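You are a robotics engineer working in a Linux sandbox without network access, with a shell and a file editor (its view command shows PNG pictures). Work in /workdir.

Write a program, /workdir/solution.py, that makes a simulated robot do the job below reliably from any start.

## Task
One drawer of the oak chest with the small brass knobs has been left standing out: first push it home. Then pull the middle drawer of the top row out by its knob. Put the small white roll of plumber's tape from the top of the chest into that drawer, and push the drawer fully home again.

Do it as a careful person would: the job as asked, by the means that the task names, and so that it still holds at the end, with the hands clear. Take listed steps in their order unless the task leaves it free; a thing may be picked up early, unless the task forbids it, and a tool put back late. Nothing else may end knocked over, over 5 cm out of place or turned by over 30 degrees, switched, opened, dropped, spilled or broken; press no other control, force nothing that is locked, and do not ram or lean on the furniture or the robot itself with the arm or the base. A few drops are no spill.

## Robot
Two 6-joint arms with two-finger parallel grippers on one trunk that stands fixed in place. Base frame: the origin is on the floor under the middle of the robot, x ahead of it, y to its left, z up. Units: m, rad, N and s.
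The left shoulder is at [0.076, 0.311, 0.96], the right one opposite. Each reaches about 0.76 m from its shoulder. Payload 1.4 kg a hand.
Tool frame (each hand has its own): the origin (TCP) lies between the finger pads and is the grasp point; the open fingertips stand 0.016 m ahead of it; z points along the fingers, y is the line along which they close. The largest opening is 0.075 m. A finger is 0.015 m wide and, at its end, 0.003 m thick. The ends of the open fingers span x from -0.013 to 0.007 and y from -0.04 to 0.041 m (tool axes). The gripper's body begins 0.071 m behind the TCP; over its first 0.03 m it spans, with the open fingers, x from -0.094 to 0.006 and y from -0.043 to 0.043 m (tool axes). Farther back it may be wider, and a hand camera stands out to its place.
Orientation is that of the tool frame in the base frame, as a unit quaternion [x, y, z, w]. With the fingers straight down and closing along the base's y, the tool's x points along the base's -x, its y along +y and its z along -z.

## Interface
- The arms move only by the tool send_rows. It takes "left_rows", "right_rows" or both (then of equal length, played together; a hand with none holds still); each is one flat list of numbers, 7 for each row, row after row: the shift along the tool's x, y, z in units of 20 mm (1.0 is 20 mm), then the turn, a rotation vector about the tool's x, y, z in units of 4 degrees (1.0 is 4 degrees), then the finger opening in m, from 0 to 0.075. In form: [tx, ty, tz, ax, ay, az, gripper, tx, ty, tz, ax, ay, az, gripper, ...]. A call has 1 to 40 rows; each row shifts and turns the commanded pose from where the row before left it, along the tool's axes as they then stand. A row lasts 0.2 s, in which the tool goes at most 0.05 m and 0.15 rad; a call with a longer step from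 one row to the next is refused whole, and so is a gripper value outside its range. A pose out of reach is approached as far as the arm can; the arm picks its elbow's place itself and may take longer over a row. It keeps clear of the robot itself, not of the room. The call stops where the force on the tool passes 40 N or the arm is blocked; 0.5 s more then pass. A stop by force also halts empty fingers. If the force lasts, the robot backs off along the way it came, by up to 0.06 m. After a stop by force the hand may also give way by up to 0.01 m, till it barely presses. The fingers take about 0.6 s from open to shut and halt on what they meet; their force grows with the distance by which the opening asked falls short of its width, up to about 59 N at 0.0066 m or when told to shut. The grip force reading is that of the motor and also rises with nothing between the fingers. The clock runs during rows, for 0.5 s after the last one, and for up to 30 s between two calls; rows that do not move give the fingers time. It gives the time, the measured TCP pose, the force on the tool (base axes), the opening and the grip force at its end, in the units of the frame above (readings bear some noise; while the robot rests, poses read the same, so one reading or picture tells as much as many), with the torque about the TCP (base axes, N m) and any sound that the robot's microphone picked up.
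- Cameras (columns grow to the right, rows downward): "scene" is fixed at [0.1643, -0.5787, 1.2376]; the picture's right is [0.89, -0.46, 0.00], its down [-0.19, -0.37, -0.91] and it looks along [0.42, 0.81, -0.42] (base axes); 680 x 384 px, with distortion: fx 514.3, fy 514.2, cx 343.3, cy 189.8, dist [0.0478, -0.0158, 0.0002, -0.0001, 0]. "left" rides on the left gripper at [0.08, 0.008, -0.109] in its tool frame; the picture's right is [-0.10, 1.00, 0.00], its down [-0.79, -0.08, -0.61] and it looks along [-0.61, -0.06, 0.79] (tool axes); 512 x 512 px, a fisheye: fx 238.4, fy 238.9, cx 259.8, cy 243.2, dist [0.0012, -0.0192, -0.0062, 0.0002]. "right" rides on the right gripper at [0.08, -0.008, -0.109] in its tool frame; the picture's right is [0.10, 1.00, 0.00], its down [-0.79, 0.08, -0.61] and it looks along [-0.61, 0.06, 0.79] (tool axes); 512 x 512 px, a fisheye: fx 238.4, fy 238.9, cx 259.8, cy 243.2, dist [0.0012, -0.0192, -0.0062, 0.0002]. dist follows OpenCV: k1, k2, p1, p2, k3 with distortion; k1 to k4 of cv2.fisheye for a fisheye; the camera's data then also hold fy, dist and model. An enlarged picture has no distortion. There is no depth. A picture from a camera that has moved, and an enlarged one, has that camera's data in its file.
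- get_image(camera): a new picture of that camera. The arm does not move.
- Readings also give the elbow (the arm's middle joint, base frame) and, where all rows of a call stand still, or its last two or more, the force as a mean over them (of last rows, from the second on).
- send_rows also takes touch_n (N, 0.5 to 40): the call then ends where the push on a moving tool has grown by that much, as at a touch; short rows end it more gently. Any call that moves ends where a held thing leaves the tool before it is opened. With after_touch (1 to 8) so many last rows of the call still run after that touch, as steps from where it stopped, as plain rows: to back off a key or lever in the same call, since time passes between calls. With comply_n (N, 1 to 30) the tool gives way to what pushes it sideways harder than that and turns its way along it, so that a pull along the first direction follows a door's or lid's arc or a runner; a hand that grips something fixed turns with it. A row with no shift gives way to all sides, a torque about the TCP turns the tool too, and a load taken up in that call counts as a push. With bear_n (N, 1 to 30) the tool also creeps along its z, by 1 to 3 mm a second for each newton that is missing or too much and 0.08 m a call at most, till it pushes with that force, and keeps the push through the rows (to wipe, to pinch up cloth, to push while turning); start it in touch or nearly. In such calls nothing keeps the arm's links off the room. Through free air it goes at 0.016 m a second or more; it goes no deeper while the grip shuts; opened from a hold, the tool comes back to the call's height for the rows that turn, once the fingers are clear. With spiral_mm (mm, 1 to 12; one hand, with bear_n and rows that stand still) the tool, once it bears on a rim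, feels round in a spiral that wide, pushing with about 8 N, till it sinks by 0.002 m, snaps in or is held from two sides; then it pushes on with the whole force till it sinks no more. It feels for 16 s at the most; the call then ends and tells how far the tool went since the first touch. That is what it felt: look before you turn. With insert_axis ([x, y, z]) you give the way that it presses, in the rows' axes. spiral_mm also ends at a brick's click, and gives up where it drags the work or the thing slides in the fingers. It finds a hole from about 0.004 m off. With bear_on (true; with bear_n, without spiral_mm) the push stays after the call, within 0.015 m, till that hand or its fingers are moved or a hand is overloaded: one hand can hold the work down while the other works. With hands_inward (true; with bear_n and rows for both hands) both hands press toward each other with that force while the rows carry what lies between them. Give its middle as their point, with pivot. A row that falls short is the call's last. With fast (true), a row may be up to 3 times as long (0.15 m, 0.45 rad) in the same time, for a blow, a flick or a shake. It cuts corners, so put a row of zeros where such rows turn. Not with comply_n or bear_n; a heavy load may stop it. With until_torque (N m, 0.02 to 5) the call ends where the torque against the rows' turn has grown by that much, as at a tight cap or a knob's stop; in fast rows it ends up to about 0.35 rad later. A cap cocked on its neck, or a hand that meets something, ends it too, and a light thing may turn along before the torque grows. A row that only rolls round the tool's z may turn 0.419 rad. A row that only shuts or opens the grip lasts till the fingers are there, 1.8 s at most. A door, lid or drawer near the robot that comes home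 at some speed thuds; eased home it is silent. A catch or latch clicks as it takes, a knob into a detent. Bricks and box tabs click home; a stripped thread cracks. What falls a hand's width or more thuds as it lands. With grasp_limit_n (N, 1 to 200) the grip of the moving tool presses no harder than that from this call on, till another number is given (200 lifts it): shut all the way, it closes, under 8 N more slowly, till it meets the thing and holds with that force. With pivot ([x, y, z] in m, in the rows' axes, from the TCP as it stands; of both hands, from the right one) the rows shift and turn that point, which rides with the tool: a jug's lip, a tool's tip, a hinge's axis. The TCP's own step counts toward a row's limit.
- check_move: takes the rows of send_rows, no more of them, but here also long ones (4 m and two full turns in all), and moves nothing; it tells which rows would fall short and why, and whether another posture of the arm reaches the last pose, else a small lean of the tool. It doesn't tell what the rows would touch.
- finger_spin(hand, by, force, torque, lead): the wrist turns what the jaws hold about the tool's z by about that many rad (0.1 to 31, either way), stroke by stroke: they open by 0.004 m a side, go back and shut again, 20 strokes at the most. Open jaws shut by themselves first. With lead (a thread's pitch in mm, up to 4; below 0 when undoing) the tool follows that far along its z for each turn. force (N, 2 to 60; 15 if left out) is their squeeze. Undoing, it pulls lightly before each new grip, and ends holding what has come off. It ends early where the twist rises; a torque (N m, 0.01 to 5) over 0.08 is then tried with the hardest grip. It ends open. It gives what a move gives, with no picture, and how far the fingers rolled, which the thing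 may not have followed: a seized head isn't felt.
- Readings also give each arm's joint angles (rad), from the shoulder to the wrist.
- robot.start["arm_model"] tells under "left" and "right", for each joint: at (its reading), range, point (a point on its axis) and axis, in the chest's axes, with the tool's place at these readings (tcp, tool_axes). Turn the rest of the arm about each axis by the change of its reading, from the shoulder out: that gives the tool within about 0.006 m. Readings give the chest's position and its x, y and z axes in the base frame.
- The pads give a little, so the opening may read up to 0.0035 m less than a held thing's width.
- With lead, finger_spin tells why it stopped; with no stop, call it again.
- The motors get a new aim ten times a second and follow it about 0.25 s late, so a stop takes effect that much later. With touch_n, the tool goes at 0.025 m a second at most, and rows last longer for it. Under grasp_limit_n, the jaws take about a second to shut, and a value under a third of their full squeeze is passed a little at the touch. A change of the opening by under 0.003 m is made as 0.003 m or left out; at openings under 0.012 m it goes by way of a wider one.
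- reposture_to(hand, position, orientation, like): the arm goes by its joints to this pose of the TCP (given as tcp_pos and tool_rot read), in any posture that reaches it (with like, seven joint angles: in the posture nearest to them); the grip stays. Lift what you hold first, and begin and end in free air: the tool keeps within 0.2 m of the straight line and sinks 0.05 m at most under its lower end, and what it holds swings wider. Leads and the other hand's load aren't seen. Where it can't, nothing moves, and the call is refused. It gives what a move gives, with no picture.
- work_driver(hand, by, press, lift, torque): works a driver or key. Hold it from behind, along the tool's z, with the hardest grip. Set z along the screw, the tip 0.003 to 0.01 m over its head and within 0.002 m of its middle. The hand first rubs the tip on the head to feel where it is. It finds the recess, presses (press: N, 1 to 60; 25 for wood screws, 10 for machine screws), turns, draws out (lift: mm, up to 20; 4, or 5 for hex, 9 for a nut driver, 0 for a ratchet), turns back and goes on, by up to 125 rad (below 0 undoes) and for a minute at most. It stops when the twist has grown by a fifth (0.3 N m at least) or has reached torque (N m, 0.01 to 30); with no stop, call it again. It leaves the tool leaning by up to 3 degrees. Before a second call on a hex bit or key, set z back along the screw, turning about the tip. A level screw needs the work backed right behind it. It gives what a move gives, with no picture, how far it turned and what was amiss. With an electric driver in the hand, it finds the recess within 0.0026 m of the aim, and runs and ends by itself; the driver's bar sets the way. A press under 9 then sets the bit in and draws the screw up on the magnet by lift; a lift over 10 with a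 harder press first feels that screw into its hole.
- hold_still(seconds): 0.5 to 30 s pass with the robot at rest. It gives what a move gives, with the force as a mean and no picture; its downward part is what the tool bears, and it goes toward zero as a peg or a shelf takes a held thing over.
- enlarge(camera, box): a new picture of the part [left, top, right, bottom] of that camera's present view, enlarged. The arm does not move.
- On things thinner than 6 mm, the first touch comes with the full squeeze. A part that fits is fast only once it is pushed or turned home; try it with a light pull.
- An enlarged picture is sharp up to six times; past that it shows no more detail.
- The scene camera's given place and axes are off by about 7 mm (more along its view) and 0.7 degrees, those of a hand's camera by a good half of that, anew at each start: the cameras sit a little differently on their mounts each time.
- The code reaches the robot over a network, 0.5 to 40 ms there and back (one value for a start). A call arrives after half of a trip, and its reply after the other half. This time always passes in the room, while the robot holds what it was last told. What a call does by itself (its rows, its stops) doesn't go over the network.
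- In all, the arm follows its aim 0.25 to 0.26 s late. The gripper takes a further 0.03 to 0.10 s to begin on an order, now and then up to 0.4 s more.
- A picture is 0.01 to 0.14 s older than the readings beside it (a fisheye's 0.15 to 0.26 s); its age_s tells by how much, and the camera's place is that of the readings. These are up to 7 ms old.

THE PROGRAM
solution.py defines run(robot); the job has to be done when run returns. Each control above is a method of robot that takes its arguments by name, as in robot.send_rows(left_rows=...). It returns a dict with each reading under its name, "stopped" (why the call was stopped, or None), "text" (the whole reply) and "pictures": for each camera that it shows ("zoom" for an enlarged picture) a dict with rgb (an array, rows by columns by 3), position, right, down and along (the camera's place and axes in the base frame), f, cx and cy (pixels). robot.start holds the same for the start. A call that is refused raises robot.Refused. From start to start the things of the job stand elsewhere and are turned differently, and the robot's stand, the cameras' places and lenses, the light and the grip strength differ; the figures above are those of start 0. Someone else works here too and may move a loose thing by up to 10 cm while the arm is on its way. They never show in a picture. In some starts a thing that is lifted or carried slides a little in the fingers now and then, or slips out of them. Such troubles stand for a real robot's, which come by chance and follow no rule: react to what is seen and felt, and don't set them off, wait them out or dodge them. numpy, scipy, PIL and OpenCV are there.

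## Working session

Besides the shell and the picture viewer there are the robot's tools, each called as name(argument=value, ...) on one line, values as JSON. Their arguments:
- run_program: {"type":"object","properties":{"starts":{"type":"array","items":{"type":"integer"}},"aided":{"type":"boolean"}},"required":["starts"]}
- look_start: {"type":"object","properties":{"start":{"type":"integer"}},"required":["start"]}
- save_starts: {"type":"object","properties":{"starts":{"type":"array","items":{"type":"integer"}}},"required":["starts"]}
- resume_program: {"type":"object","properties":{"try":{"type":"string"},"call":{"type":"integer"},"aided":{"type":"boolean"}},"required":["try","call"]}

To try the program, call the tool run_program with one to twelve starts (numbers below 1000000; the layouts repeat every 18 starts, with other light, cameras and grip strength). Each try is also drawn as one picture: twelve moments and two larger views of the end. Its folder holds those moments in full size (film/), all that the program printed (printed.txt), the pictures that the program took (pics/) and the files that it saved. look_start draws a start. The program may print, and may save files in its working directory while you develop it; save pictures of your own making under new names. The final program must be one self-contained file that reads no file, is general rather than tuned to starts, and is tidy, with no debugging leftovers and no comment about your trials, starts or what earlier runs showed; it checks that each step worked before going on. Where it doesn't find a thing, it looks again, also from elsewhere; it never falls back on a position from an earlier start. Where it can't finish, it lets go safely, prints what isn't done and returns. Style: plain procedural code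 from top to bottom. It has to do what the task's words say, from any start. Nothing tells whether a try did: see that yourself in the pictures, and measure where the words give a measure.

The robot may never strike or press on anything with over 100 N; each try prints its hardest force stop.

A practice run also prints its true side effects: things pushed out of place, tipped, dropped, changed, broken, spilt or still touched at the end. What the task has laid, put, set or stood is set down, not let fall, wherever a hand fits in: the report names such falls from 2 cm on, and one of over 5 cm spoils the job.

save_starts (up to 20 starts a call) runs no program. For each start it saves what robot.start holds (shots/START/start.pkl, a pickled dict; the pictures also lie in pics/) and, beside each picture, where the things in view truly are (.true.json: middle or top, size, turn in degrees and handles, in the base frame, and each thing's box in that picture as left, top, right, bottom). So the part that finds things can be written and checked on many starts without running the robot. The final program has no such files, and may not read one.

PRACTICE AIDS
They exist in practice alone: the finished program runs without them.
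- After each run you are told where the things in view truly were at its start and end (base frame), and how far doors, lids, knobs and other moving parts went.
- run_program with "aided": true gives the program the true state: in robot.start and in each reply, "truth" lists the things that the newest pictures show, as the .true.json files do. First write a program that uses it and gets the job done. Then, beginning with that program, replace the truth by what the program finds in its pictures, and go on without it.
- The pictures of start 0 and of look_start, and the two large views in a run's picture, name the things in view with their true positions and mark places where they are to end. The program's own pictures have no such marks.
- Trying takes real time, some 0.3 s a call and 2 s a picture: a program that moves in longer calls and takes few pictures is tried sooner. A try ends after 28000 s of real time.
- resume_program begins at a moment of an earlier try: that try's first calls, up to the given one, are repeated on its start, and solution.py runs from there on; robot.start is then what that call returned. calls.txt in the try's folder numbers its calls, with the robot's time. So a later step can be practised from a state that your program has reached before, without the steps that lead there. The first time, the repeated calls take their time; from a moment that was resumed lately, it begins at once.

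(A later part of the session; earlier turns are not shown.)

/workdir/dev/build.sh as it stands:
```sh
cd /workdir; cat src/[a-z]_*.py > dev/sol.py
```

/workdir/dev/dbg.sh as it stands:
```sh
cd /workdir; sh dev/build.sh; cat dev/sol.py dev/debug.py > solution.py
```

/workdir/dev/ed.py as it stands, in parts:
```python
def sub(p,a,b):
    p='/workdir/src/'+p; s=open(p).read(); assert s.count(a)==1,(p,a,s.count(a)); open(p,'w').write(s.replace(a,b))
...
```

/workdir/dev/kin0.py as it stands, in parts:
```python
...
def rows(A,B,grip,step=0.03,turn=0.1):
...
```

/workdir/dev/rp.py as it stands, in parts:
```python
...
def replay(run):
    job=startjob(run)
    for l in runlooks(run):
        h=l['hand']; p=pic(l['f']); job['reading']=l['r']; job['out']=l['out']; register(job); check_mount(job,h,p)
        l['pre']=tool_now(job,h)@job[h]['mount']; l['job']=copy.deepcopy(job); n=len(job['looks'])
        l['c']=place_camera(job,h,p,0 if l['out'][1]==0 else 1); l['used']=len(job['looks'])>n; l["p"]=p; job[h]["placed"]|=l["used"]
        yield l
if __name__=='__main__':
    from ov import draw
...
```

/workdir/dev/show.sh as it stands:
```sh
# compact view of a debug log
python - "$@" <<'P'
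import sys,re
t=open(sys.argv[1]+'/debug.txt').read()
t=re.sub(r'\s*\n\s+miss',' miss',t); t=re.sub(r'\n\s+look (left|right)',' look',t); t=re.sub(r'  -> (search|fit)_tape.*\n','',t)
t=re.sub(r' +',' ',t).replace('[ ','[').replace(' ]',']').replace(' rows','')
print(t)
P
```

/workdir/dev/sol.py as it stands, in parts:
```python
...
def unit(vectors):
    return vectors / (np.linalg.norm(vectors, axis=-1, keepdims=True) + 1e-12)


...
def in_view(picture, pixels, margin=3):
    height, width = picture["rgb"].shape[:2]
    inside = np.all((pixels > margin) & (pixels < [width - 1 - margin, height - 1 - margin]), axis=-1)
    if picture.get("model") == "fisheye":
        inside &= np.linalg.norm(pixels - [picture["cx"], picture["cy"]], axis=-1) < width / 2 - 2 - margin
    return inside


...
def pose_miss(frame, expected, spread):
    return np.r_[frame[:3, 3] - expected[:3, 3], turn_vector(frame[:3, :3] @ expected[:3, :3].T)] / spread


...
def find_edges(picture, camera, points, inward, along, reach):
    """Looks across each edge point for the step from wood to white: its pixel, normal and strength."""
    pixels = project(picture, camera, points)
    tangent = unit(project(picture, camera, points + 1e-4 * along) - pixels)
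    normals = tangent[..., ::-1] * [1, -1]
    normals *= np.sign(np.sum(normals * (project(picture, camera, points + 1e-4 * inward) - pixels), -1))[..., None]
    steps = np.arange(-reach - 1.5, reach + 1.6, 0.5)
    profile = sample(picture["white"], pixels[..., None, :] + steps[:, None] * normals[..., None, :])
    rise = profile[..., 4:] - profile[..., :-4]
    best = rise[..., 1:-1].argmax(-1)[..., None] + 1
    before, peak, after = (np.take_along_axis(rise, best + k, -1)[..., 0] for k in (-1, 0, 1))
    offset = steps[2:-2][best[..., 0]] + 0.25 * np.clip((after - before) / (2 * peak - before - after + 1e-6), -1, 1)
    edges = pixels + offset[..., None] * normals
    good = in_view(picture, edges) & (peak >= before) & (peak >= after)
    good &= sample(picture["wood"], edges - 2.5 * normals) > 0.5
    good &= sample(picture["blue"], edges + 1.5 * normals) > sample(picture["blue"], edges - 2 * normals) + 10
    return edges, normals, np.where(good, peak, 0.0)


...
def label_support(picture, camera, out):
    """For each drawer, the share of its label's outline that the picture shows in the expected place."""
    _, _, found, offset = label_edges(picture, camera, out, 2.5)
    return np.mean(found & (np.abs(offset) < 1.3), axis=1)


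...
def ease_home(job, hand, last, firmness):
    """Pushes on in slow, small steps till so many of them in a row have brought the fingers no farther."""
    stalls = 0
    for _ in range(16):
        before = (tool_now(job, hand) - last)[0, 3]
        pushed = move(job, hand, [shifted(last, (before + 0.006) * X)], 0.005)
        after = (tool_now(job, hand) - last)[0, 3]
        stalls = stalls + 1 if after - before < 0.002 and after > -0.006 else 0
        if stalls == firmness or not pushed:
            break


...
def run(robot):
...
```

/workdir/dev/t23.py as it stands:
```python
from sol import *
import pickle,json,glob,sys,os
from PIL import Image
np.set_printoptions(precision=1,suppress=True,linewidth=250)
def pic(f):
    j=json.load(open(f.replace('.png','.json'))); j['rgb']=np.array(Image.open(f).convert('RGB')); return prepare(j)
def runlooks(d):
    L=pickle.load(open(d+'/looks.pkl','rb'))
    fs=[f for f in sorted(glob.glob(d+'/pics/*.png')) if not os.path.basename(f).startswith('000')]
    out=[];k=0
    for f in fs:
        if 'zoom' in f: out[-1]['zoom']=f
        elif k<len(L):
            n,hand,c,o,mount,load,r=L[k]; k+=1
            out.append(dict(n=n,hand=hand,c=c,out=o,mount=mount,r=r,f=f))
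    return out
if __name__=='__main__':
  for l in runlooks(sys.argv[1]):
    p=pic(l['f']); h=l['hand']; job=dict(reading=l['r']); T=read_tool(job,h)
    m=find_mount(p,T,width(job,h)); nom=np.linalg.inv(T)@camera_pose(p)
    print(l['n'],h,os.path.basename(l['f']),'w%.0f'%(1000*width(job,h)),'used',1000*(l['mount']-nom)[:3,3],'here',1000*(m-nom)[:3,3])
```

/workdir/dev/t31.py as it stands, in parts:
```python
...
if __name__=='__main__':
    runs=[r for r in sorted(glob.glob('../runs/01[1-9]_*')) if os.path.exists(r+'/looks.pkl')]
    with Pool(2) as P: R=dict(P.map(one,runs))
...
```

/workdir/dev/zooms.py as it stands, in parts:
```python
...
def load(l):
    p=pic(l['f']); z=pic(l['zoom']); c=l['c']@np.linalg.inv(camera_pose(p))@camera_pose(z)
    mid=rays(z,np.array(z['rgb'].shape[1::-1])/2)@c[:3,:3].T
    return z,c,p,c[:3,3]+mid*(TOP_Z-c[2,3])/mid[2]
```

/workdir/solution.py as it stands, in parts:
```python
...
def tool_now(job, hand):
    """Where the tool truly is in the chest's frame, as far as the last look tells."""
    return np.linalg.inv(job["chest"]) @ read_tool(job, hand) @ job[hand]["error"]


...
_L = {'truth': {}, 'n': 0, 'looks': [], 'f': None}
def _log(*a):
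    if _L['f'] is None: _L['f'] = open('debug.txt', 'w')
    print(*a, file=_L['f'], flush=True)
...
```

```bash
cd /workdir; sh dev/show.sh runs/020_start68 | sed -n '/== push_home 1/,$p' | cut -c1-170;  sh dev/show.sh runs/020_start69 | sed -n '/== push_home 1/,$p' | cut -c1-170
```

```text
== push_home 1
 -> plan_push left <[-207.4 -60. 784.8] h-0 t70 r0> <[-17.1 -60. 784.8] h-0 t70 r0>
== travel left <[-243.7 -60. 813.1] h-0 t70 r0>
 #82 131.9 l 16 <[-241. -54.1 817.3] h0 t72 r3> w0.0 F[-0.5 5. 1.9] miss [2.6 5.9 4.2 2.6 -2.4 0.3] slack 0.14
 #83 133.1 l 1 <[-242.4 -60.3 813.9] h0 t70 r-0> w0.0 F[0.4 0.5 -0.4] miss [1.3 -0.3 0.7 -0. -0.1 0.1] slack 0.19
 #84 get_image look labels 8 used [-1.1 0.7 -0.6 0.1 0. -0.1]
 #85 135.1 l 4 <[-215. -59.1 784.7] h0 t70 r-0> w0.0 F[-5. 6.1 3.5] miss [0.4 0.9 -0.2 -0.2 0.3 0.4] slack 0.23
 #86 137.2 l 6 <[-184.2 -62. 781.3] h-1 t69 r2> w0.0 F[-9.6 5.5 4.6] miss [-16.4 -2. -3.5 2.3 1.1 -1.3] slack 0.29
 #87 139.9 l 9 <[-122.9 -62.2 780.6] h-1 t69 r0> w0.0 F[-10.6 6. 4.] miss [-2.6 -2.2 -4.2 0.1 0.7 -0.6] slack 0.38
 #88 142.2 l 7 <[-73.3 -62.3 780.4] h-0 t69 r-0> w0.0 F[-9.9 5.7 4.3] miss [-0.6 -2.3 -4.4 -0. 0.9 -0.2] slack 0.43
 #89 144.6 l 7 <[-25.4 -62.3 780.2] h-0 t69 r1> w0.0 F[-10.8 5.1 4.3] miss [-0.4 -2.3 -4.7 0.6 1.3 -0.5] slack 0.30
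 #90 145.9 l 2 <[-24.2 -62.2 780.5] h-0 t70 r-1> w0.0 F[-0.6 -4.8 -0.7] miss [0.9 -2.2 -4.3 -0.5 -0.2 -0.4] slack 0.31
 #91 148.4 l 8 <[-22.6 -61.7 780.1] h-0 t70 r0> w0.0 F[-12. 4.5 3.] miss [-4.4 -1.7 -4.7 0.2 0.4 -0.2] slack 0.30
 #92 150.3 l 5 <[-23.9 -69.4 772.9] h-2 t68 r-0> w0.0 F[1.7 -3.4 0.4] miss [19.9 3.6 16.1 -2.8 -2.5 1.5] slack 0.27
 #93 152.1 l 4 <[-89.5 -67.4 773.4] h-2 t69 r-0> w0.0 F[3.1 -4.3 -2.7] miss [4.4 1.9 0.6 -0.2 -0.4 -0.1] slack 0.45
 #94 get_image look labels 7 used [0.4 0.3 -0.3 0. 0. 0.]
 -> measure_drawer 0.0072
 -> plan_push left <[-24.3 -60. 784.8] h-0 t70 r0> <[-17.1 -60. 784.8] h-0 t70 r0>
== travel left <[-72.3 -60. 784.8] h-0 t70 r0>
 #95 153.6 l 1 <[-73.3 -60.2 784.1] h-0 t70 r-0> w0.0 F[-2.2 1.4 0.5] miss [-1. -0.2 -0.8 -0.2 0.1 -0.1] slack 0.43
 #96 get_image look labels 7 used [-1. -1.4 0.1 -0.1 -0. -0.1]
 #97 155.8 l 5 <[-29.6 -60.6 792.1] h1 t71 r-1> w0.0 F[-4.7 4.7 2.3] miss [2.8 -0.6 7.3 -1. -0.8 0.6] slack 0.33
 #98 156.9 l 1 <[-34.5 -59.9 780.7] h-0 t69 r1> w0.0 F[-2.1 2.6 1.4] miss [-2.1 0.1 -4.1 0.8 0.5 -0.3] slack 0.33
 #99 158.0 l 1 <[-32.5 -58.5 781.9] h0 t70 r0> w0.0 F[2. -2.3 -2.2] miss [-0.1 1.5 -2.9 0.3 0.3 0.1] slack 0.34
 #100 159.3 l 2 <[-24.4 -61.4 790.6] h-0 t71 r-0> w0.0 F[-5.4 4.8 2.6] miss [0.7 -1.4 5.8 -0.2 -0.6 -0.1] slack 0.32
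 #101 160.7 l 2 <[-25.2 -59. 781.5] h0 t70 r0> w0.0 F[-4.2 4.8 1.7] miss [-0.1 1. -3.4 0.3 0.3 0.2] slack 0.31
 #102 163.0 l 7 <[-23.9 -58.1 778.6] h-0 t69 r1> w0.0 F[-7.9 5.6 4.3] miss [-4.7 1.9 -6.2 1.5 1.4 -0.3] slack 0.30
 #103 165.7 l 9 <[-23.1 -58.7 778.1] h-0 t69 r2> w0.0 F[-8.1 3.9 3.4] miss [-5.3 1.3 -6.7 2. 0.8 -0.1] slack 0.29
 #104 168.6 l 10 <[-22.4 -59.3 779.] h-0 t69 r2> w0.0 F[-4. -0.4 0.4] miss [-5.3 0.7 -5.9 1.6 0.6 -0.2] slack 0.29
 #105 171.3 l 9 <[-20.9 -58.8 778.8] h0 t69 r1> w0.0 F[-7.7 2.7 0.3] miss [-4.4 1.2 -6. 0.7 1. 0.] slack 0.29
 #106 173.1 l 4 <[-22.8 -59.5 773.4] h-0 t69 r2> w0.0 F[-6.1 6. 3.2] miss [15.3 -4.9 14.7 -3.9 -2.6 0.2] slack 0.28
 #107 174.8 l 4 <[-88.5 -59.3 774.5] h-0 t69 r2> w0.0 F[3.6 -3.5 -1.9] miss [4.3 0.2 1.1 -0.3 -0.4 0.] slack 0.41
 #108 get_image look labels 8 used [0.3 0.5 -0.3 0. 0. 0.]
 -> measure_drawer 0.0056
 -> plan_push left <[-22.7 -60. 784.8] h-0 t70 r0> <[-17.1 -60. 784.8] h-0 t70 r0>
== travel left <[-70.7 -60. 784.8] h-0 t70 r0>
 #109 176.3 l 1 <[-68.9 -61.4 791.2] h0 t71 r-1> w0.0 F[-1.9 1.2 2.] miss [1.8 -1.4 6.4 -0.7 -0.6 0.2] slack 0.43
 #110 177.4 l 1 <[-70.6 -61.7 785.9] h-0 t70 r-0> w0.0 F[-1.6 1.9 1.1] miss [0.1 -1.7 1. -0.2 -0.2 -0.1] slack 0.43
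 #111 get_image look labels 7 used [-0.1 -0.1 0.3 -0. -0. -0.]
 #112 179.6 l 5 <[-30.6 -57.6 782.7] h0 t70 r-0> w0.0 F[-3.1 1.8 2.3] miss [0.2 2.4 -2.2 -0.1 0.3 0.2] slack 0.34
 #113 180.8 l 1 <[-24.5 -59.3 784.6] h-0 t70 r0> w0.0 F[-5.6 5.4 1.9] miss [0.6 0.7 -0.3 0.1 0.1 -0.1] slack 0.31
 #114 181.9 l 1 <[-25.1 -61.3 785.] h-0 t70 r-0> w0.0 F[-1.6 3. 2.2] miss [-0. -1.3 0.2 -0. -0.1 -0.1] slack 0.31
 #115 184.2 l 7 <[-22.3 -60.1 783.8] h0 t69 r1> w0.0 F[-8.3 6.3 3.] miss [-3.2 -0.1 -1. 0.8 0.5 0.] slack 0.29
 #116 186.5 l 7 <[-21.4 -60.8 783.] h-0 t69 r2> w0.0 F[-6.6 4. 5.] miss [-5. -0.8 -1.8 1.5 0.8 -0.2] slack 0.28
 #117 188.9 l 7 <[-19.9 -61.6 781.7] h-0 t70 r1> w0.0 F[-6.2 -0.3 3.6] miss [-4.6 -1.6 -3.2 0.8 0.3 -0.4] slack 0.29
 #118 191.4 l 8 <[-16.5 -61.6 781.3] h-0 t70 r0> w0.0 F[-11.2 5.1 4.3] ['heard: thud'] miss [-2.5 -1.6 -3.5 0.1 0.4 -0.4] slack 0.28
 #119 193.9 l 8 <[-15.4 -61.1 781.1] h-0 t69 r1> w0.0 F[-14.3 7.4 4.6] miss [-4.9 -1.1 -3.7 0.6 0.6 -0.5] slack 0.27
 #120 196.4 l 8 <[-14.9 -61. 781.2] h0 t69 r1> w0.0 F[-16.9 7.7 5.2] miss [-5.5 -1. -3.6 1.4 0.8 0.] slack 0.26
 #121 199.0 l 8 <[-13.9 -60.9 781.8] h-0 t69 r1> w0.0 F[-6.7 -4.9 2.8] miss [-5. -0.9 -3. 1. 0.6 -0.1] slack 0.26
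 #122 200.9 l 5 <[-16.5 -63.1 780.6] h-0 t69 r3> w0.0 F[-6.4 4.5 4.2] miss [24.6 4.9 16.7 -3.7 -3.3 1.4] slack 0.24
 #123 202.6 l 4 <[-80.2 -58.8 777.9] h-0 t69 r2> w0.0 F[3.5 -4.3 -2.5] miss [6.3 4.3 -2.6 -0.7 -0.3 -0.2] slack 0.42
 #124 get_image look labels 7 used [0.2 0.3 -0.1 0. 0. 0.1]
 -> measure_drawer 0.0000
== travel left <[-325.8 483. 1025.1] h30 t15 r1>
 #125 208.3 l 22 <[-322.6 479.2 1026.3] h32 t14 r-1> w0.0 F[-2. -2.4 -2.4] miss [3.2 -3.8 1.3 -1.7 -0.5 1.9] slack 0.27
 #126 209.4 l 1 <[-324.3 483.5 1025.4] h30 t14 r1> w0.0 F[2.7 1.7 1.2] miss [1.4 0.5 0.3 -0.5 -0.1 -0.2] slack 0.28

== push_home 1
 -> plan_push left <[-208.9 -60. 784.8] h-0 t70 r0> <[-17.1 -60. 784.8] h-0 t70 r0>
== travel left <[-245.2 -60. 813.1] h-0 t70 r0>
 #75 127.9 l 16 <[-237.1 -51.9 818.5] h2 t72 r5> w0.0 F[-0.8 3.3 1.8] miss [8.1 8.1 5.4 4.7 -1.4 1.5] slack 0.14
 #76 129.3 l 2 <[-245.6 -59.5 812.4] h0 t70 r0> w0.0 F[1.5 -2.4 -1.6] miss [-0.5 0.5 -0.7 0.3 0.1 0.] slack 0.19
 #77 get_image look labels 8 used [0.9 0.3 -1.6 0.3 0.2 0.]
 #78 131.3 l 4 <[-217.5 -61.6 788.3] h-0 t70 r-1> w0.0 F[-2.1 2. 2.] miss [-0.6 -1.6 3.5 -0.8 0.1 -0.] slack 0.24
 #79 133.7 l 7 <[-178.6 -63.4 783.5] h-1 t69 r1> w0.0 F[-6.5 2.2 4.2] miss [-9.6 -3.4 -1.3 0.9 0.6 -0.7] slack 0.31
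 #80 136.2 l 8 <[-124.9 -63.3 782.8] h-1 t69 r-0> w0.0 F[-7.5 5. 4.6] miss [-3.9 -3.3 -2.1 -0. 0.8 -0.8] slack 0.40
 #81 138.6 l 7 <[-72.3 -63.4 782.1] h-1 t69 r-1> w0.0 F[-7.9 4.4 3.6] miss [0.7 -3.4 -2.7 -0.6 0.8 -0.7] slack 0.48
 #82 140.7 l 6 <[-24.2 -63.4 781.9] h-1 t69 r0> w0.0 F[-11.8 7.2 5.2] miss [0.9 -3.4 -3. 0.2 0.8 -0.7] slack 0.48
 #83 142.1 l 2 <[-23.8 -63.5 782.9] h-1 t70 r-0> w0.0 F[0.6 -3.8 0.2] miss [1.2 -3.5 -2. -0. 0.4 -0.7] slack 0.48
 #84 144.6 l 8 <[-22. -62.7 782.] h-0 t70 r-0> w0.0 F[-7.4 1.8 2.6] miss [-4.1 -2.7 -2.8 -0. 0.4 -0.5] slack 0.48
 #85 146.3 l 4 <[-23.6 -69. 773.3] h-2 t67 r0> w0.0 F[-4.9 3.9 2.7] miss [11.7 11.6 3.9 -0.2 -1.2 2.] slack 0.46
 #86 148.1 l 4 <[-90.4 -67.1 770.5] h-2 t67 r0> w0.0 F[3.2 -2.3 -3.2] miss [3.2 1.9 -2.8 0.3 -0.2 0.5] slack 0.48
 #87 get_image look labels 8 used [0.4 0.1 -0.8 0.1 0.1 0.]
 -> measure_drawer 0.0054
 -> plan_push left <[-22.5 -60. 784.8] h-0 t70 r0> <[-17.1 -60. 784.8] h-0 t70 r0>
== travel left <[-70.5 -60. 784.8] h-0 t70 r0>
 #88 149.6 l 1 <[-68.8 -58.3 784.7] h0 t70 r-0> w0.0 F[-2.3 0.5 0.1] miss [1.7 1.7 -0.1 -0.3 -0.3 0.2] slack 0.46
 #89 get_image look labels 7 used [-0.7 -1.3 -0.1 -0. 0. -0.1]
 #90 151.7 l 4 <[-28.5 -58.6 792.2] h0 t71 r-1> w0.0 F[-4.3 2.9 1.8] miss [2. 1.4 7.4 -1.2 -0.7 0.4] slack 0.51
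 #91 152.8 l 1 <[-30. -60. 783.] h0 t70 r0> w0.0 F[-3.2 3.5 1.7] miss [0.5 -0. -1.9 0. 0.4 0.2] slack 0.50
 #92 153.9 l 1 <[-24.3 -61. 784.6] h-0 t70 r0> w0.0 F[-4.5 3.8 2.2] miss [0.7 -1. -0.3 0.1 -0.2 -0.1] slack 0.49
 #93 155.1 l 1 <[-23.5 -58.4 783.8] h0 t70 r0> w0.0 F[1.2 -2.2 -3.] miss [1.6 1.6 -1.1 0.4 0.3 0.1] slack 0.49
 #94 157.4 l 7 <[-21.8 -57.1 781.9] h0 t69 r2> w0.0 F[-6.9 4.4 3.3] miss [-4.3 2.9 -3. 1.6 1. 0.2] slack 0.48
 #95 159.8 l 7 <[-19.8 -58.5 780.2] h0 t69 r1> w0.0 F[-7.6 3.1 4.] miss [-4. 1.5 -4.7 1.3 0.9 0.1] slack 0.47
 #96 162.3 l 8 <[-16.6 -58.9 779.8] h-0 t70 r1> w0.0 F[-9.9 5.1 4.4] ['heard: thud'] miss [-2.8 1.1 -5.1 0.6 0.4 -0.1] slack 0.47
 #97 164.9 l 8 <[-15.4 -59.3 779.3] h-0 t69 r1> w0.0 F[-8.7 2.6 4.2] miss [-4.8 0.7 -5.6 1.2 1. -0.1] slack 0.46
 #98 167.6 l 9 <[-15. -59.1 779.3] h0 t69 r2> w0.0 F[-13.3 4.6 6.] miss [-5.5 0.9 -5.5 1.5 1.2 0.] slack 0.45
 #99 169.4 l 4 <[-16.3 -61.3 776.5] h-0 t68 r4> w0.0 F[-7.9 4.6 4.4] miss [15.8 -9. 19.8 -3.7 -3.3 -0.4] slack 0.43
 #100 171.1 l 4 <[-79.1 -55.7 771.6] h-0 t68 r4> w0.0 F[3.2 -3.6 -2.1] miss [7.3 5.6 -4.9 -0.1 -0. -0.2] slack 0.45
 #101 172.3 l 1 <[-84.8 -63. 776.5] h-0 t69 r3> w0.0 F[0.7 0. -1.5] miss [1.5 -1.7 0. -0.5 -0.7 0.] slack 0.43
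 #102 get_image look labels 8 used [0.3 0.3 -0.3 0. 0.1 0.]
 -> measure_drawer 0.0000
== travel left <[-333.3 433.5 1014.7] h27 t13 r1>
 #103 177.8 l 21 <[-325.9 423.2 1026.6] h30 t12 r-1> w0.0 F[-3.5 -2. -3.6] miss [7.4 -10.3 11.9 -2.8 -0.5 2.8] slack 0.25
 #104 179.1 l 2 <[-333. 431. 1015.6] h27 t13 r1> w0.0 F[2.7 0.8 2.2] miss [0.3 -2.5 0.9 -0.6 -0.2 0.1] slack 0.31
```

```bash
cd /workdir/dev; python rp.py ../runs/020_start91 64 69; cat > t44.py <<'E'
import re,glob,subprocess
for d in sorted(glob.glob('../runs/018_*')+glob.glob('../runs/020_*')):
    t=subprocess.run(['sh','show.sh',d],capture_output=True,text=True).stdout
    for part in t.split('-> plan_push')[1:]:
        last=float(re.findall(r'<\[(-?[\d.]+)',part)[1]); part=part.split('measure_drawer'); o=[]
        for l in part[0].split('\n'):
            m=re.match(r' #\d+ [\d.]+ [lr] (\d+) <\[(-?[\d.]+).*F\[(-?[\d.]+)',l)
            if m and float(m.group(2))-last>-11: o.append('%.1f%s(%s)'%(float(m.group(2))-last,'T' if 'thud' in l else '',m.group(3)))
        print(d[8:],' '.join(o),part[1][:7] if len(part)>1 else '')
E
python t44.py
```

```text
4 right True 15 [ 0.3 -1.5 -0.2  0.2  0.   0.1]
5 right True 15 [-0.2 -0.1 -0.  -0.  -0.   0. ]
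8 right True 2 [-0.8 -2.9  1.   0.   0.  -0.2]
20 right True 3 [ 0.1 -1.3 -0.5  0.1  0.  -0. ]
23 right True 10 [-1.   0.9  0.2  0.1  0.2  0.2]
26 right True 6 [-1.4  1.9  0.4  0.1  0.1  0.2]
33 right True 5 [-1.  -0.1 -0.4 -0.   0.1  0.1]
38 left True 17 [ 2.3 -0.9 -3.4  0.7  0.  -0. ]
41 left True 1 [ 0.2 -0.3  0.5  0.1 -0.1 -0.1]
47 left False 1 [-2.2 -0.4  0.5  0.1  0.  -0.5]
54 left True 1 [-1.4 -0.8  0.1  0.1  0.1 -0.3]
57 left True 9 [-0.1 -0.1 -1.7  0.1 -0.1 -0.1]
58 left True 10 [-0.1 -0.2 -0.4  0.  -0.  -0. ]
64 left True 5 [ 1.  -1.6  0.5 -0.4  0.1  0. ]
69 left True 5 [20.1 -0.3 -0.  -0.6  9.7 -0.2]
96 left True 4 [-0.5  0.2 -0.4 -0.2 -1.2  0.2]
101 right True 16 [ 0.1 -0.   0.3 -0.1  0.1  0.1]
103 right True 10 [-0.5 -0.  -0.3 -0.1 -0.1  0.1]
116 right True 8 [-0.1 -1.  -0.5  0.   0.1 -0.1]
018_start54 -9.6(-7.7) -4.6(-13.2) 2.0T(-10.8) 2.6(-24.3) -0.4(-10.4)  0.0000
018_start54 -10.7(-3.7) -6.9(-7.6) -2.2(-6.5) 1.0(-13.3) 1.3(-17.2) -5.0(-5.4)  0.0000
018_start56 -10.3(-3.3) -9.2(-10.) -8.7(-7.9) -3.2(-10.6) 2.5T(-16.1) 3.0(-20.5) -0.1(-10.4)  0.0000
018_start56 -7.9(-6.1) -5.1(-6.2) -1.0(-7.4) 0.5(-12.8) -5.4(-3.8)  0.0000
018_start57 -10.8(-1.5) -7.5(-8.3) -5.1(-5.4) -0.9(-8.4) 3.2(-10.6) 3.6(-15.5) 0.5(-4.2)  0.0000
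018_start57 206.3(-2.4) 201.1(2.8) -10.0(-5.1) -6.5(-5.2) -2.1(-4.1) 1.3T(-9.5) 1.6(-14.7) -4.4(-2.8)  0.0000
018_start58 -10.0(-8.1) -5.9(-6.9) -1.3(-7.7) 1.6T(-10.7) 2.0(-12.1) -4.0(-4.8)  0.0000
018_start58 -9.6(-9.4) -4.8(-10.8) 1.5(-13.4) 1.9(-24.8) -0.6(-4.8)  0.0000
018_start59 -10.6(-10.5) -6.9(-12.) -4.5(-11.5) 0.6(-10.6) 2.8T(-15.2) 3.2(-12.7) -0.1(-8.3)  0.0000
018_start59 -5.8(-8.3) 1.1T(-8.6) 2.3(-15.) -0.9(-2.1)  0.0001
018_start60 -9.2(-9.5) -8.9(-1.8) -6.6(-10.2) -0.5(-8.3) 0.8(-12.1) -0.9(-2.4)  0.0000
018_start60 -10.4(-9.6) -4.2(-8.2) 1.3(-10.4) 2.4(-17.4) 0.0(-2.)  0.0000
018_start61  
018_start62 -10.8(-8.2) -10.4(-1.5) -6.4(-7.5) 0.1(-6.7) 1.4(-13.8) -2.6(-5.9)  0.0000
018_start62 -10.1(-10.5) -9.6(-3.6) -5.9(-8.3) -2.3(-8.7) 0.2T(-16.) 0.7(-20.5) -6.3(-1.9)  0.0000
018_start63 -10.3(-13.3) -10.2(-5.2) -8.3(-12.1) -5.5(-13.2) -2.2(-11.2) 2.5(-11.5) 3.8(-16.7) 0.8(-8.2)  0.0002
018_start63 -8.3(-6.8) -1.6(-8.4) 1.0T(-11.4) 1.5(-13.2) -3.5(0.1)  0.0002
018_start64 -10.8(-7.8) -10.6(-3.7) -7.7(-7.2) -3.5(-6.) 1.9(-9.1) 3.1(-10.4) -2.5(-0.8)  0.0000
018_start64 -7.5(-7.7) 0.0(-10.6) 0.7(-12.9) -2.4(0.3)  0.0000
018_start66 -9.8(-8.7) -8.4(-8.6) -3.5(-10.8) 0.5(-10.1) 3.3T(-11.9) 4.0(-13.6) -0.8(-6.2)  0.0002
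018_start66 -9.4(-13.3) -9.7(-3.6) -6.4(-14.) -0.6(-13.7) 2.7(-13.8) 3.3(-14.5) 1.9(-12.5)  0.0000
018_start67 -10.1(-12.) -9.4(-5.8) -6.4(-10.) -1.8(-11.3) 1.0(-13.7) 1.3(-18.) -1.2(-8.8)  0.0001
018_start67 -9.9(-8.2) -6.9(-8.3) -2.8(-10.9) 1.6T(-15.2) 2.0(-22.5) -0.4(-8.8)  0.0001
020_start61 -9.7(-3.9) -5.2(-3.5) -1.4(-6.9) -0.9(-11.6) -4.3(-0.6)  0.0000
020_start61 -10.1(-8.4) -6.0(-8.1) -2.4(-6.5) 2.0T(-10.6) 2.4(-12.8) 0.4(-2.3)  0.0000
020_start68 -10.3(-13.2) -10.0(-7.1) -6.2(-14.6) -1.2(-12.8) 2.3T(-16.5) 2.6(-20.3) -0.2(-3.3)  0.0000
020_start68 -8.3(-10.8) -7.1(-0.6) -5.5(-12.) -6.8(1.7)  0.0072
020_start68 -7.3(-5.4) -8.1(-4.2) -6.8(-7.9) -6.0(-8.1) -5.3(-4.) -3.8(-7.7) -5.7(-6.1)  0.0056
020_start68 -7.4(-5.6) -8.0(-1.6) -5.2(-8.3) -4.3(-6.6) -2.8(-6.2) 0.6T(-11.2) 1.7(-14.3) 2.2(-16.9) 3.2(-6.7) 0.6(-6.4)  0.0000
020_start69 -10.3(-4.) -5.3(-9.1) 0.1(-9.6) 2.6(-15.7) 3.1(-18.2) -0.9(-5.8)  0.0000
020_start69 -7.1(-11.8) -6.7(0.6) -4.9(-7.4) -6.5(-4.9)  0.0054
020_start69 -7.2(-4.5) -6.4(1.2) -4.7(-6.9) -2.7(-7.6) 0.5T(-9.9) 1.7(-8.7) 2.1(-13.3) 0.8(-7.9)  0.0000
020_start70 -10.8(-7.3) -7.6(-8.) -3.1(-8.4) 0.8T(-13.4) 1.2(-23.) -0.8(-8.4)  0.0000
020_start70 -10.6(-10.3) -10.4(-2.7) -7.5(-9.7) -4.7(-8.1) 1.0T(-11.3) 2.0(-14.5) -0.2(-5.7)  0.0000
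020_start71 -9.7(-9.2) -9.5(-4.4) -4.1(-8.8) 1.7(-6.1) 2.4(-15.2) -0.9(-4.8)  0.0001
020_start71 -10.4(-9.) -5.0(-11.1) 1.9T(-10.5) 3.3(-23.1) -0.3(-2.)  0.0000
020_start73 -8.6(-6.8) -3.4(-8.3) 1.5(-8.1) 3.7T(-12.9) 3.9(-14.3) 0.6(-0.2)  0.0000
020_start73 -8.2(-6.6) -0.9(-6.9) 0.6(-14.3) -2.1(1.)  0.0000
020_start75 -10.3(-4.9) -6.5(-7.7) 0.4(-10.4) 4.1(-16.7) 4.6(-19.9) 0.6(-4.3)  0.0000
020_start75 206.4(-2.9) 203.8(2.1) 205.1(-0.1) -10.8(-5.5) -10.2(-2.9) -7.9(-3.3) -2.2(-4.2) 1.5(-9.1) 1.8(-10.1) -0.8(-2.4)  0.0000
020_start79 -10.8(-4.5) -1.8(-5.5) 0.4T(-10.8) 1.1(-16.7) -2.5(-1.5)  0.0000
020_start79 -9.2(-10.5) -3.3(-10.7) 2.0(-11.2) 3.1(-15.1) 0.3(-0.2)  0.0000
020_start82 -7.4(-10.4) -2.1(-9.8) 3.4(-12.5) 3.9(-16.6) 0.9(-4.8)  0.0000
020_start82 -10.9(-8.) -5.0(-8.8) 0.2(-10.9) 0.7(-12.2) -2.5(2.4)  0.0000
020_start83 -10.0(-6.5) -4.3(-11.8) 1.5T(-12.6) 2.2(-19.4) -2.1(-5.2)  0.0000
020_start83 -5.4(-10.) -1.4(-8.3) 1.1T(-20.8) 1.5(-27.9) -0.6(-7.7)  0.0000
020_start91 -8.9(-10.2) -4.3(-9.7) 3.4T(-12.1) 4.0(-17.3) 0.9(-1.)  0.0000
020_start91 -9.1(-4.3) -3.9(-8.1) 0.6T(-10.8) 0.7(-15.9) -4.6(0.9)  0.0001
020_start97 -7.0(-5.7) -1.7(-5.6) -0.2(-10.5) -1.2(-1.5)  0.0000
020_start97 -7.0(-7.6) -0.2(-7.4) 1.9(-11.7) 2.3(-14.9) 0.2(1.8)  0.0001
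```

View /tmp/m.png

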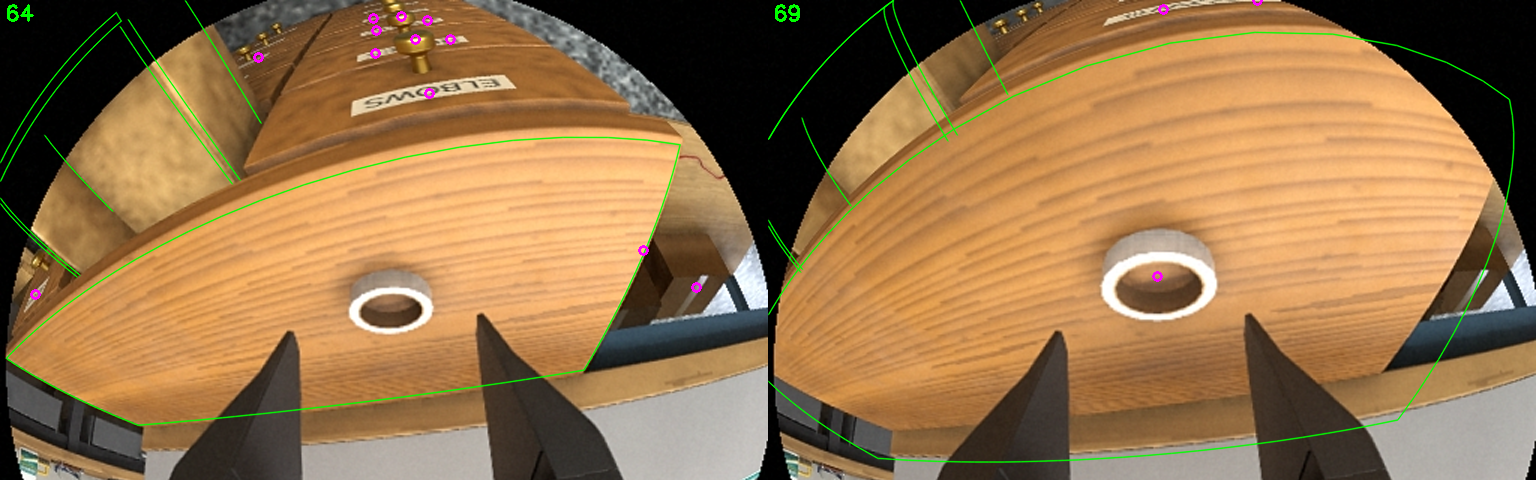

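```bash
cd /workdir/dev; cat > t45.py <<'E'
from rp import *
import glob,pickle
from multiprocessing import Pool
def one(run):
    o=[]
    try:
        for l in replay(run):
            o.append((run[8:],l['n'],l['job'][l['hand']]['placed'],l['used'],int((label_support(l['p'],l['c'],l['out'])>0.6).sum()),pose_miss(l['c'],l['pre'],np.repeat([1e-3,0.01745],3)),l['c']))
    except Exception as e: print(run,e)
    return o
if __name__=='__main__':
    runs=sorted(glob.glob('../runs/01[4568]_*')+glob.glob('../runs/02[0-9]_*'))
    runs=[r for r in runs if glob.glob(r+'/looks.pkl')]
    R=sum(Pool().map(one,runs),[]); pickle.dump(R,open(sys.argv[1],'wb'))
    print(len(R),sum(r[3] for r in R))
    for r in R:
        if r[2] and r[3] and (np.linalg.norm(r[5][:3])>7 or np.linalg.norm(r[5][3:])>1.6): print(*r[:6])
E
nproc; export OMP_NUM_THREADS=1; time python t45.py /tmp/r_old.pkl; cat t39.py
```

```text
2
839 697
015_start38 56 True True 2 [-7.4  0.4 -0.   0.5 -1.9  0.4]
015_start39 5 True True 11 [-4.7 -0.5  0.2  1.6 -0.2  1. ]
016_start55 66 True True 5 [23.2 -0.  -1.2 -0.1  9.1 -0.1]
016_start55 86 True True 4 [-2.6 -0.5 -0.1 -0.3 -2.   0.2]
018_start67 67 True True 3 [-7.8 -0.6 -0.2  0.1 -2.5  0.7]
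020_start91 69 True True 5 [20.1 -0.3 -0.  -0.6  9.7 -0.2]
# recovery of a hand that has never seen labels
from rp import *
import sol,sol_old
from multiprocessing import Pool
def one(run):
    rng=np.random.default_rng(1); res=[]
    for l in replay(run):
        k=(label_support(l['p'],l['c'],l['out'])>0.6).sum(); h=l['hand']
        if k<7 or l['c'][2,3]<0.93: continue
        for t in range(3):
            read=read_tool(l['job'],h); e=reading_error(h,read)[1]@rng.normal(size=15)*1.5; r=[]
            for m in (sol_old,sol):
                job=copy.deepcopy(l['job']); job[h]['placed']=False; job[h]['error']=np.linalg.inv(read)@nudged(read,e)@job[h]['error']
                c=m.place_camera(job,h,l['p'],0 if l['out'][1]==0 else None); d=np.linalg.norm((c-l['c'])[:3,3]); r.append(0 if d<0.006 else 1 if len(job['looks'])==len(l['job']['looks']) else 2)
            res.append(r)
            if r[1]: print(run,l['n'],k,r,1000*e[:3],np.degrees(e[3:]),1000*d,(label_support(l['p'],c,l['out'])>0.6).sum())
    return res
if __name__=='__main__':
    with Pool(2) as P: R=np.array(sum(P.map(one,sorted(glob.glob('../runs/01[56]_*'))),[]))
    print([np.bincount(r) for r in R.T])
real	2m7.511s
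user	4m9.064s
sys	0m2.333s
```

```bash
cd /workdir/dev; cp sol.py sol_old.py; cat > e6.py <<'E'
from ed import *
sub('c_chest.py','''    """Looks across each edge point for the step from wood to white: its pixel, normal and strength."""''',
'''    """Looks across each edge point for the step from wood to white: its pixel, normal and strength.

    Labels that are seen nearly edge-on run into each other, and do not count."""''')
sub('c_chest.py','''    good = in_view(picture, edges) & (peak >= before) & (peak >= after)
''','''    good = in_view(picture, edges) & (peak >= before) & (peak >= after) & (unit(points - camera[:3, 3]) @ X > 0.15)
''')
sub('g_drawers.py','after > -0.006','after > -0.002')
sub('g_drawers.py','for _ in range(16):','for _ in range(12 + firmness):')
E
python e6.py; sh build.sh; export OMP_NUM_THREADS=1; python t45.py /tmp/r_new.pkl; python - <<'E'
import pickle,numpy as np
np.set_printoptions(precision=1,suppress=True,linewidth=200)
A,B=(pickle.load(open(f'/tmp/r_{n}.pkl','rb')) for n in('old','new'))
for a,b in zip(A,B):
    if a[3]!=b[3] or np.linalg.norm((a[6]-b[6])[:3,3])>0.0025: print(*a[:2],*a[3:6],'|',*b[3:6],1000*b[6][:3,3])
E
```

```text
839 676
015_start39 5 True True 11 [-4.7 -0.5  0.2  1.6 -0.2  1. ]
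014_start37 36 True 1 [ 0.9 -0.3  0.5  0.  -0.1 -0. ] | False 0 [0. 0. 0. 0. 0. 0.] [-30.1  71.6 849.5]
014_start40 52 True 1 [-0.  -0.8  0.1 -0.2 -0.2  0.2] | False 0 [0. 0. 0. 0. 0. 0.] [ -42.     8.5 1039.3]
014_start40 65 True 2 [-1.2 -0.6 -0.9  0.1 -0.1  0.4] | False 0 [0. 0. 0. 0. 0. 0.] [ -37.5  -25.9 1012.9]
014_start43 65 True 1 [ 0.3 -0.2 -0.1  0.1 -0.1  0.1] | False 0 [0. 0. 0. 0. 0. 0.] [-53.  129.7 956.5]
014_start44 57 False 1 [ 0.4 -1.2 -3.4 -0.2 -0.4 -0.3] | False 0 [0. 0. 0. 0. 0. 0.] [  19.9 -201.7 1041.3]
014_start44 88 True 1 [-0.1  0.1 -0.6 -0.2  0.  -0.1] | False 0 [0. 0. 0. 0. 0. 0.] [ -56.4 -131.   967.2]
015_start36 46 True 2 [ 0.2 -1.1 -1.5 -0.2 -0.4 -0.4] | False 1 [ 0.8 -1.1 -1.1 -0.1 -0.3 -0.2] [ -69.9   52.1 1021.6]
015_start38 56 True 2 [-7.4  0.4 -0.   0.5 -1.9  0.4] | False 0 [0. 0. 0. 0. 0. 0.] [   7.5 -177.2 1034.7]
015_start55 38 True 1 [ 0.5 -0.3  0.1  0.1 -0.1 -0.1] | False 0 [0. 0. 0. 0. 0. 0.] [-28.5  70.4 843.6]
015_start55 56 False 4 [ 2.1  3.6  1.9  1.9  0.8 -1. ] | False 0 [0. 0. 0. 0. 0. 0.] [-94.2 176.4 998.6]
015_start65 46 True 1 [-0.1 -0.4  0.2 -0.  -0.1 -0.1] | False 0 [0. 0. 0. 0. 0. 0.] [-55.5 127.9 954.5]
016_start55 39 True 1 [ 0.5 -0.2 -0.3  0.1 -0.1 -0.1] | False 0 [0. 0. 0. 0. 0. 0.] [-30.1  71.1 844.3]
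016_start55 66 True 5 [23.2 -0.  -1.2 -0.1  9.1 -0.1] | False 0 [0. 0. 0. 0. 0. 0.] [-23.2 201.1 969.9]
018_start54 60 True 2 [-0.6 -1.  -0.5 -0.2  0.1  0. ] | False 0 [0. 0. 0. 0. 0. 0.] [ -31.1  -57.8 1017.4]
018_start58 45 True 1 [-1.2 -1.2 -0.3 -0.  -0.6  0.3] | False 0 [0. 0. 0. 0. 0. 0.] [ -50.5   14.3 1044.2]
018_start62 41 True 1 [ 0.5 -0.9  0.1 -0.2 -0.2  0.3] | False 0 [0. 0. 0. 0. 0. 0.] [ -65.2   23.  1037.1]
018_start64 92 True 1 [ 0.1  0.1 -0.4 -0.2 -0.1  0.2] | False 0 [0. 0. 0. 0. 0. 0.] [ -58.7 -152.2  963.3]
018_start67 67 True 3 [-7.8 -0.6 -0.2  0.1 -2.5  0.7] | False 0 [0. 0. 0. 0. 0. 0.] [   8.  -214.8 1012.7]
020_start73 48 True 1 [-1.3 -0.4  1.3 -0.  -0.  -0.3] | False 0 [0. 0. 0. 0. 0. 0.] [-27.2  72.2 838.1]
020_start79 75 True 1 [-0.1 -0.3 -0.2  0.  -0.   0.1] | False 0 [0. 0. 0. 0. 0. 0.] [-59.8 136.2 962.5]
020_start82 90 True 1 [ 1.3 -0.2 -0.5 -0.2 -0.2 -0. ] | False 0 [0. 0. 0. 0. 0. 0.] [ -58.8 -151.5  958.6]
020_start91 69 True 5 [20.1 -0.3 -0.  -0.6  9.7 -0.2] | False 0 [0. 0. 0. 0. 0. 0.] [-21.6 197.6 965.8]
020_start97 69 True 1 [ 1.  -0.1 -0.1  0.1 -0.1  0.3] | False 0 [0. 0. 0. 0. 0. 0.] [-56.3 136.1 960.6]
```

```bash
cd /workdir; rm -rf src_v20; cp -r src src_v20; sh dev/dbg.sh; cat > dev/drop.py <<'E'

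# ---- development only: the tape is let go once on the way
_send2 = send; _D = {'n': 0, 'done': False}
def send(job, hand, rows, **o):
    if job[hand]['load'] is not None and not _D['done'] and not o:
        key = int(abs(job['robot'].start['left_tcp_pos'][0]) * 1e4 + abs(job['robot'].start['right_tcp_pos'][1]) * 1e4)
        mode = _MODES.get(tuple(_L['truth0']), key % 5)
        z = tool_now(job, hand)[2, 3]; x = tool_now(job, hand)[0, 3]; part = None
        if mode == 0: part = 1.0
        elif mode in (1, 2, 3) and len(rows) > 8: part = (0.3, 0.6, 0.85)[mode - 1]
        elif mode == 4 and x < 0 and z < 0.87: part = 1.0
        if part:
            _D['done'] = True; _send2(job, hand, rows[:max(1, int(part * len(rows)))])
            job[hand]['opening'] = 0.056; _send2(job, hand, [[0] * 6]); job[hand]['opening'] = 0.0; _send2(job, hand, [[0] * 6] * 3)
            _log('== DROP', mode); return False
    return _send2(job, hand, rows, **o)
_MODES = {(0.611, 0.104): 0, (0.68, 0.504): 1, (0.671, -0.128): 2, (0.64, 0.1): 3, (0.656, 0.073): 4, (0.558, 0.065): 2}
_run2 = run
def run(robot):
    t = [t for t in robot.start['truth'] if t['name'] == 'thread tape']; _L['truth0'] = t[0]['centre'][:2] if t else (0, 0)
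    _run2(robot)
E
cat dev/drop.py >> solution.py
```

```text
(no output)
```

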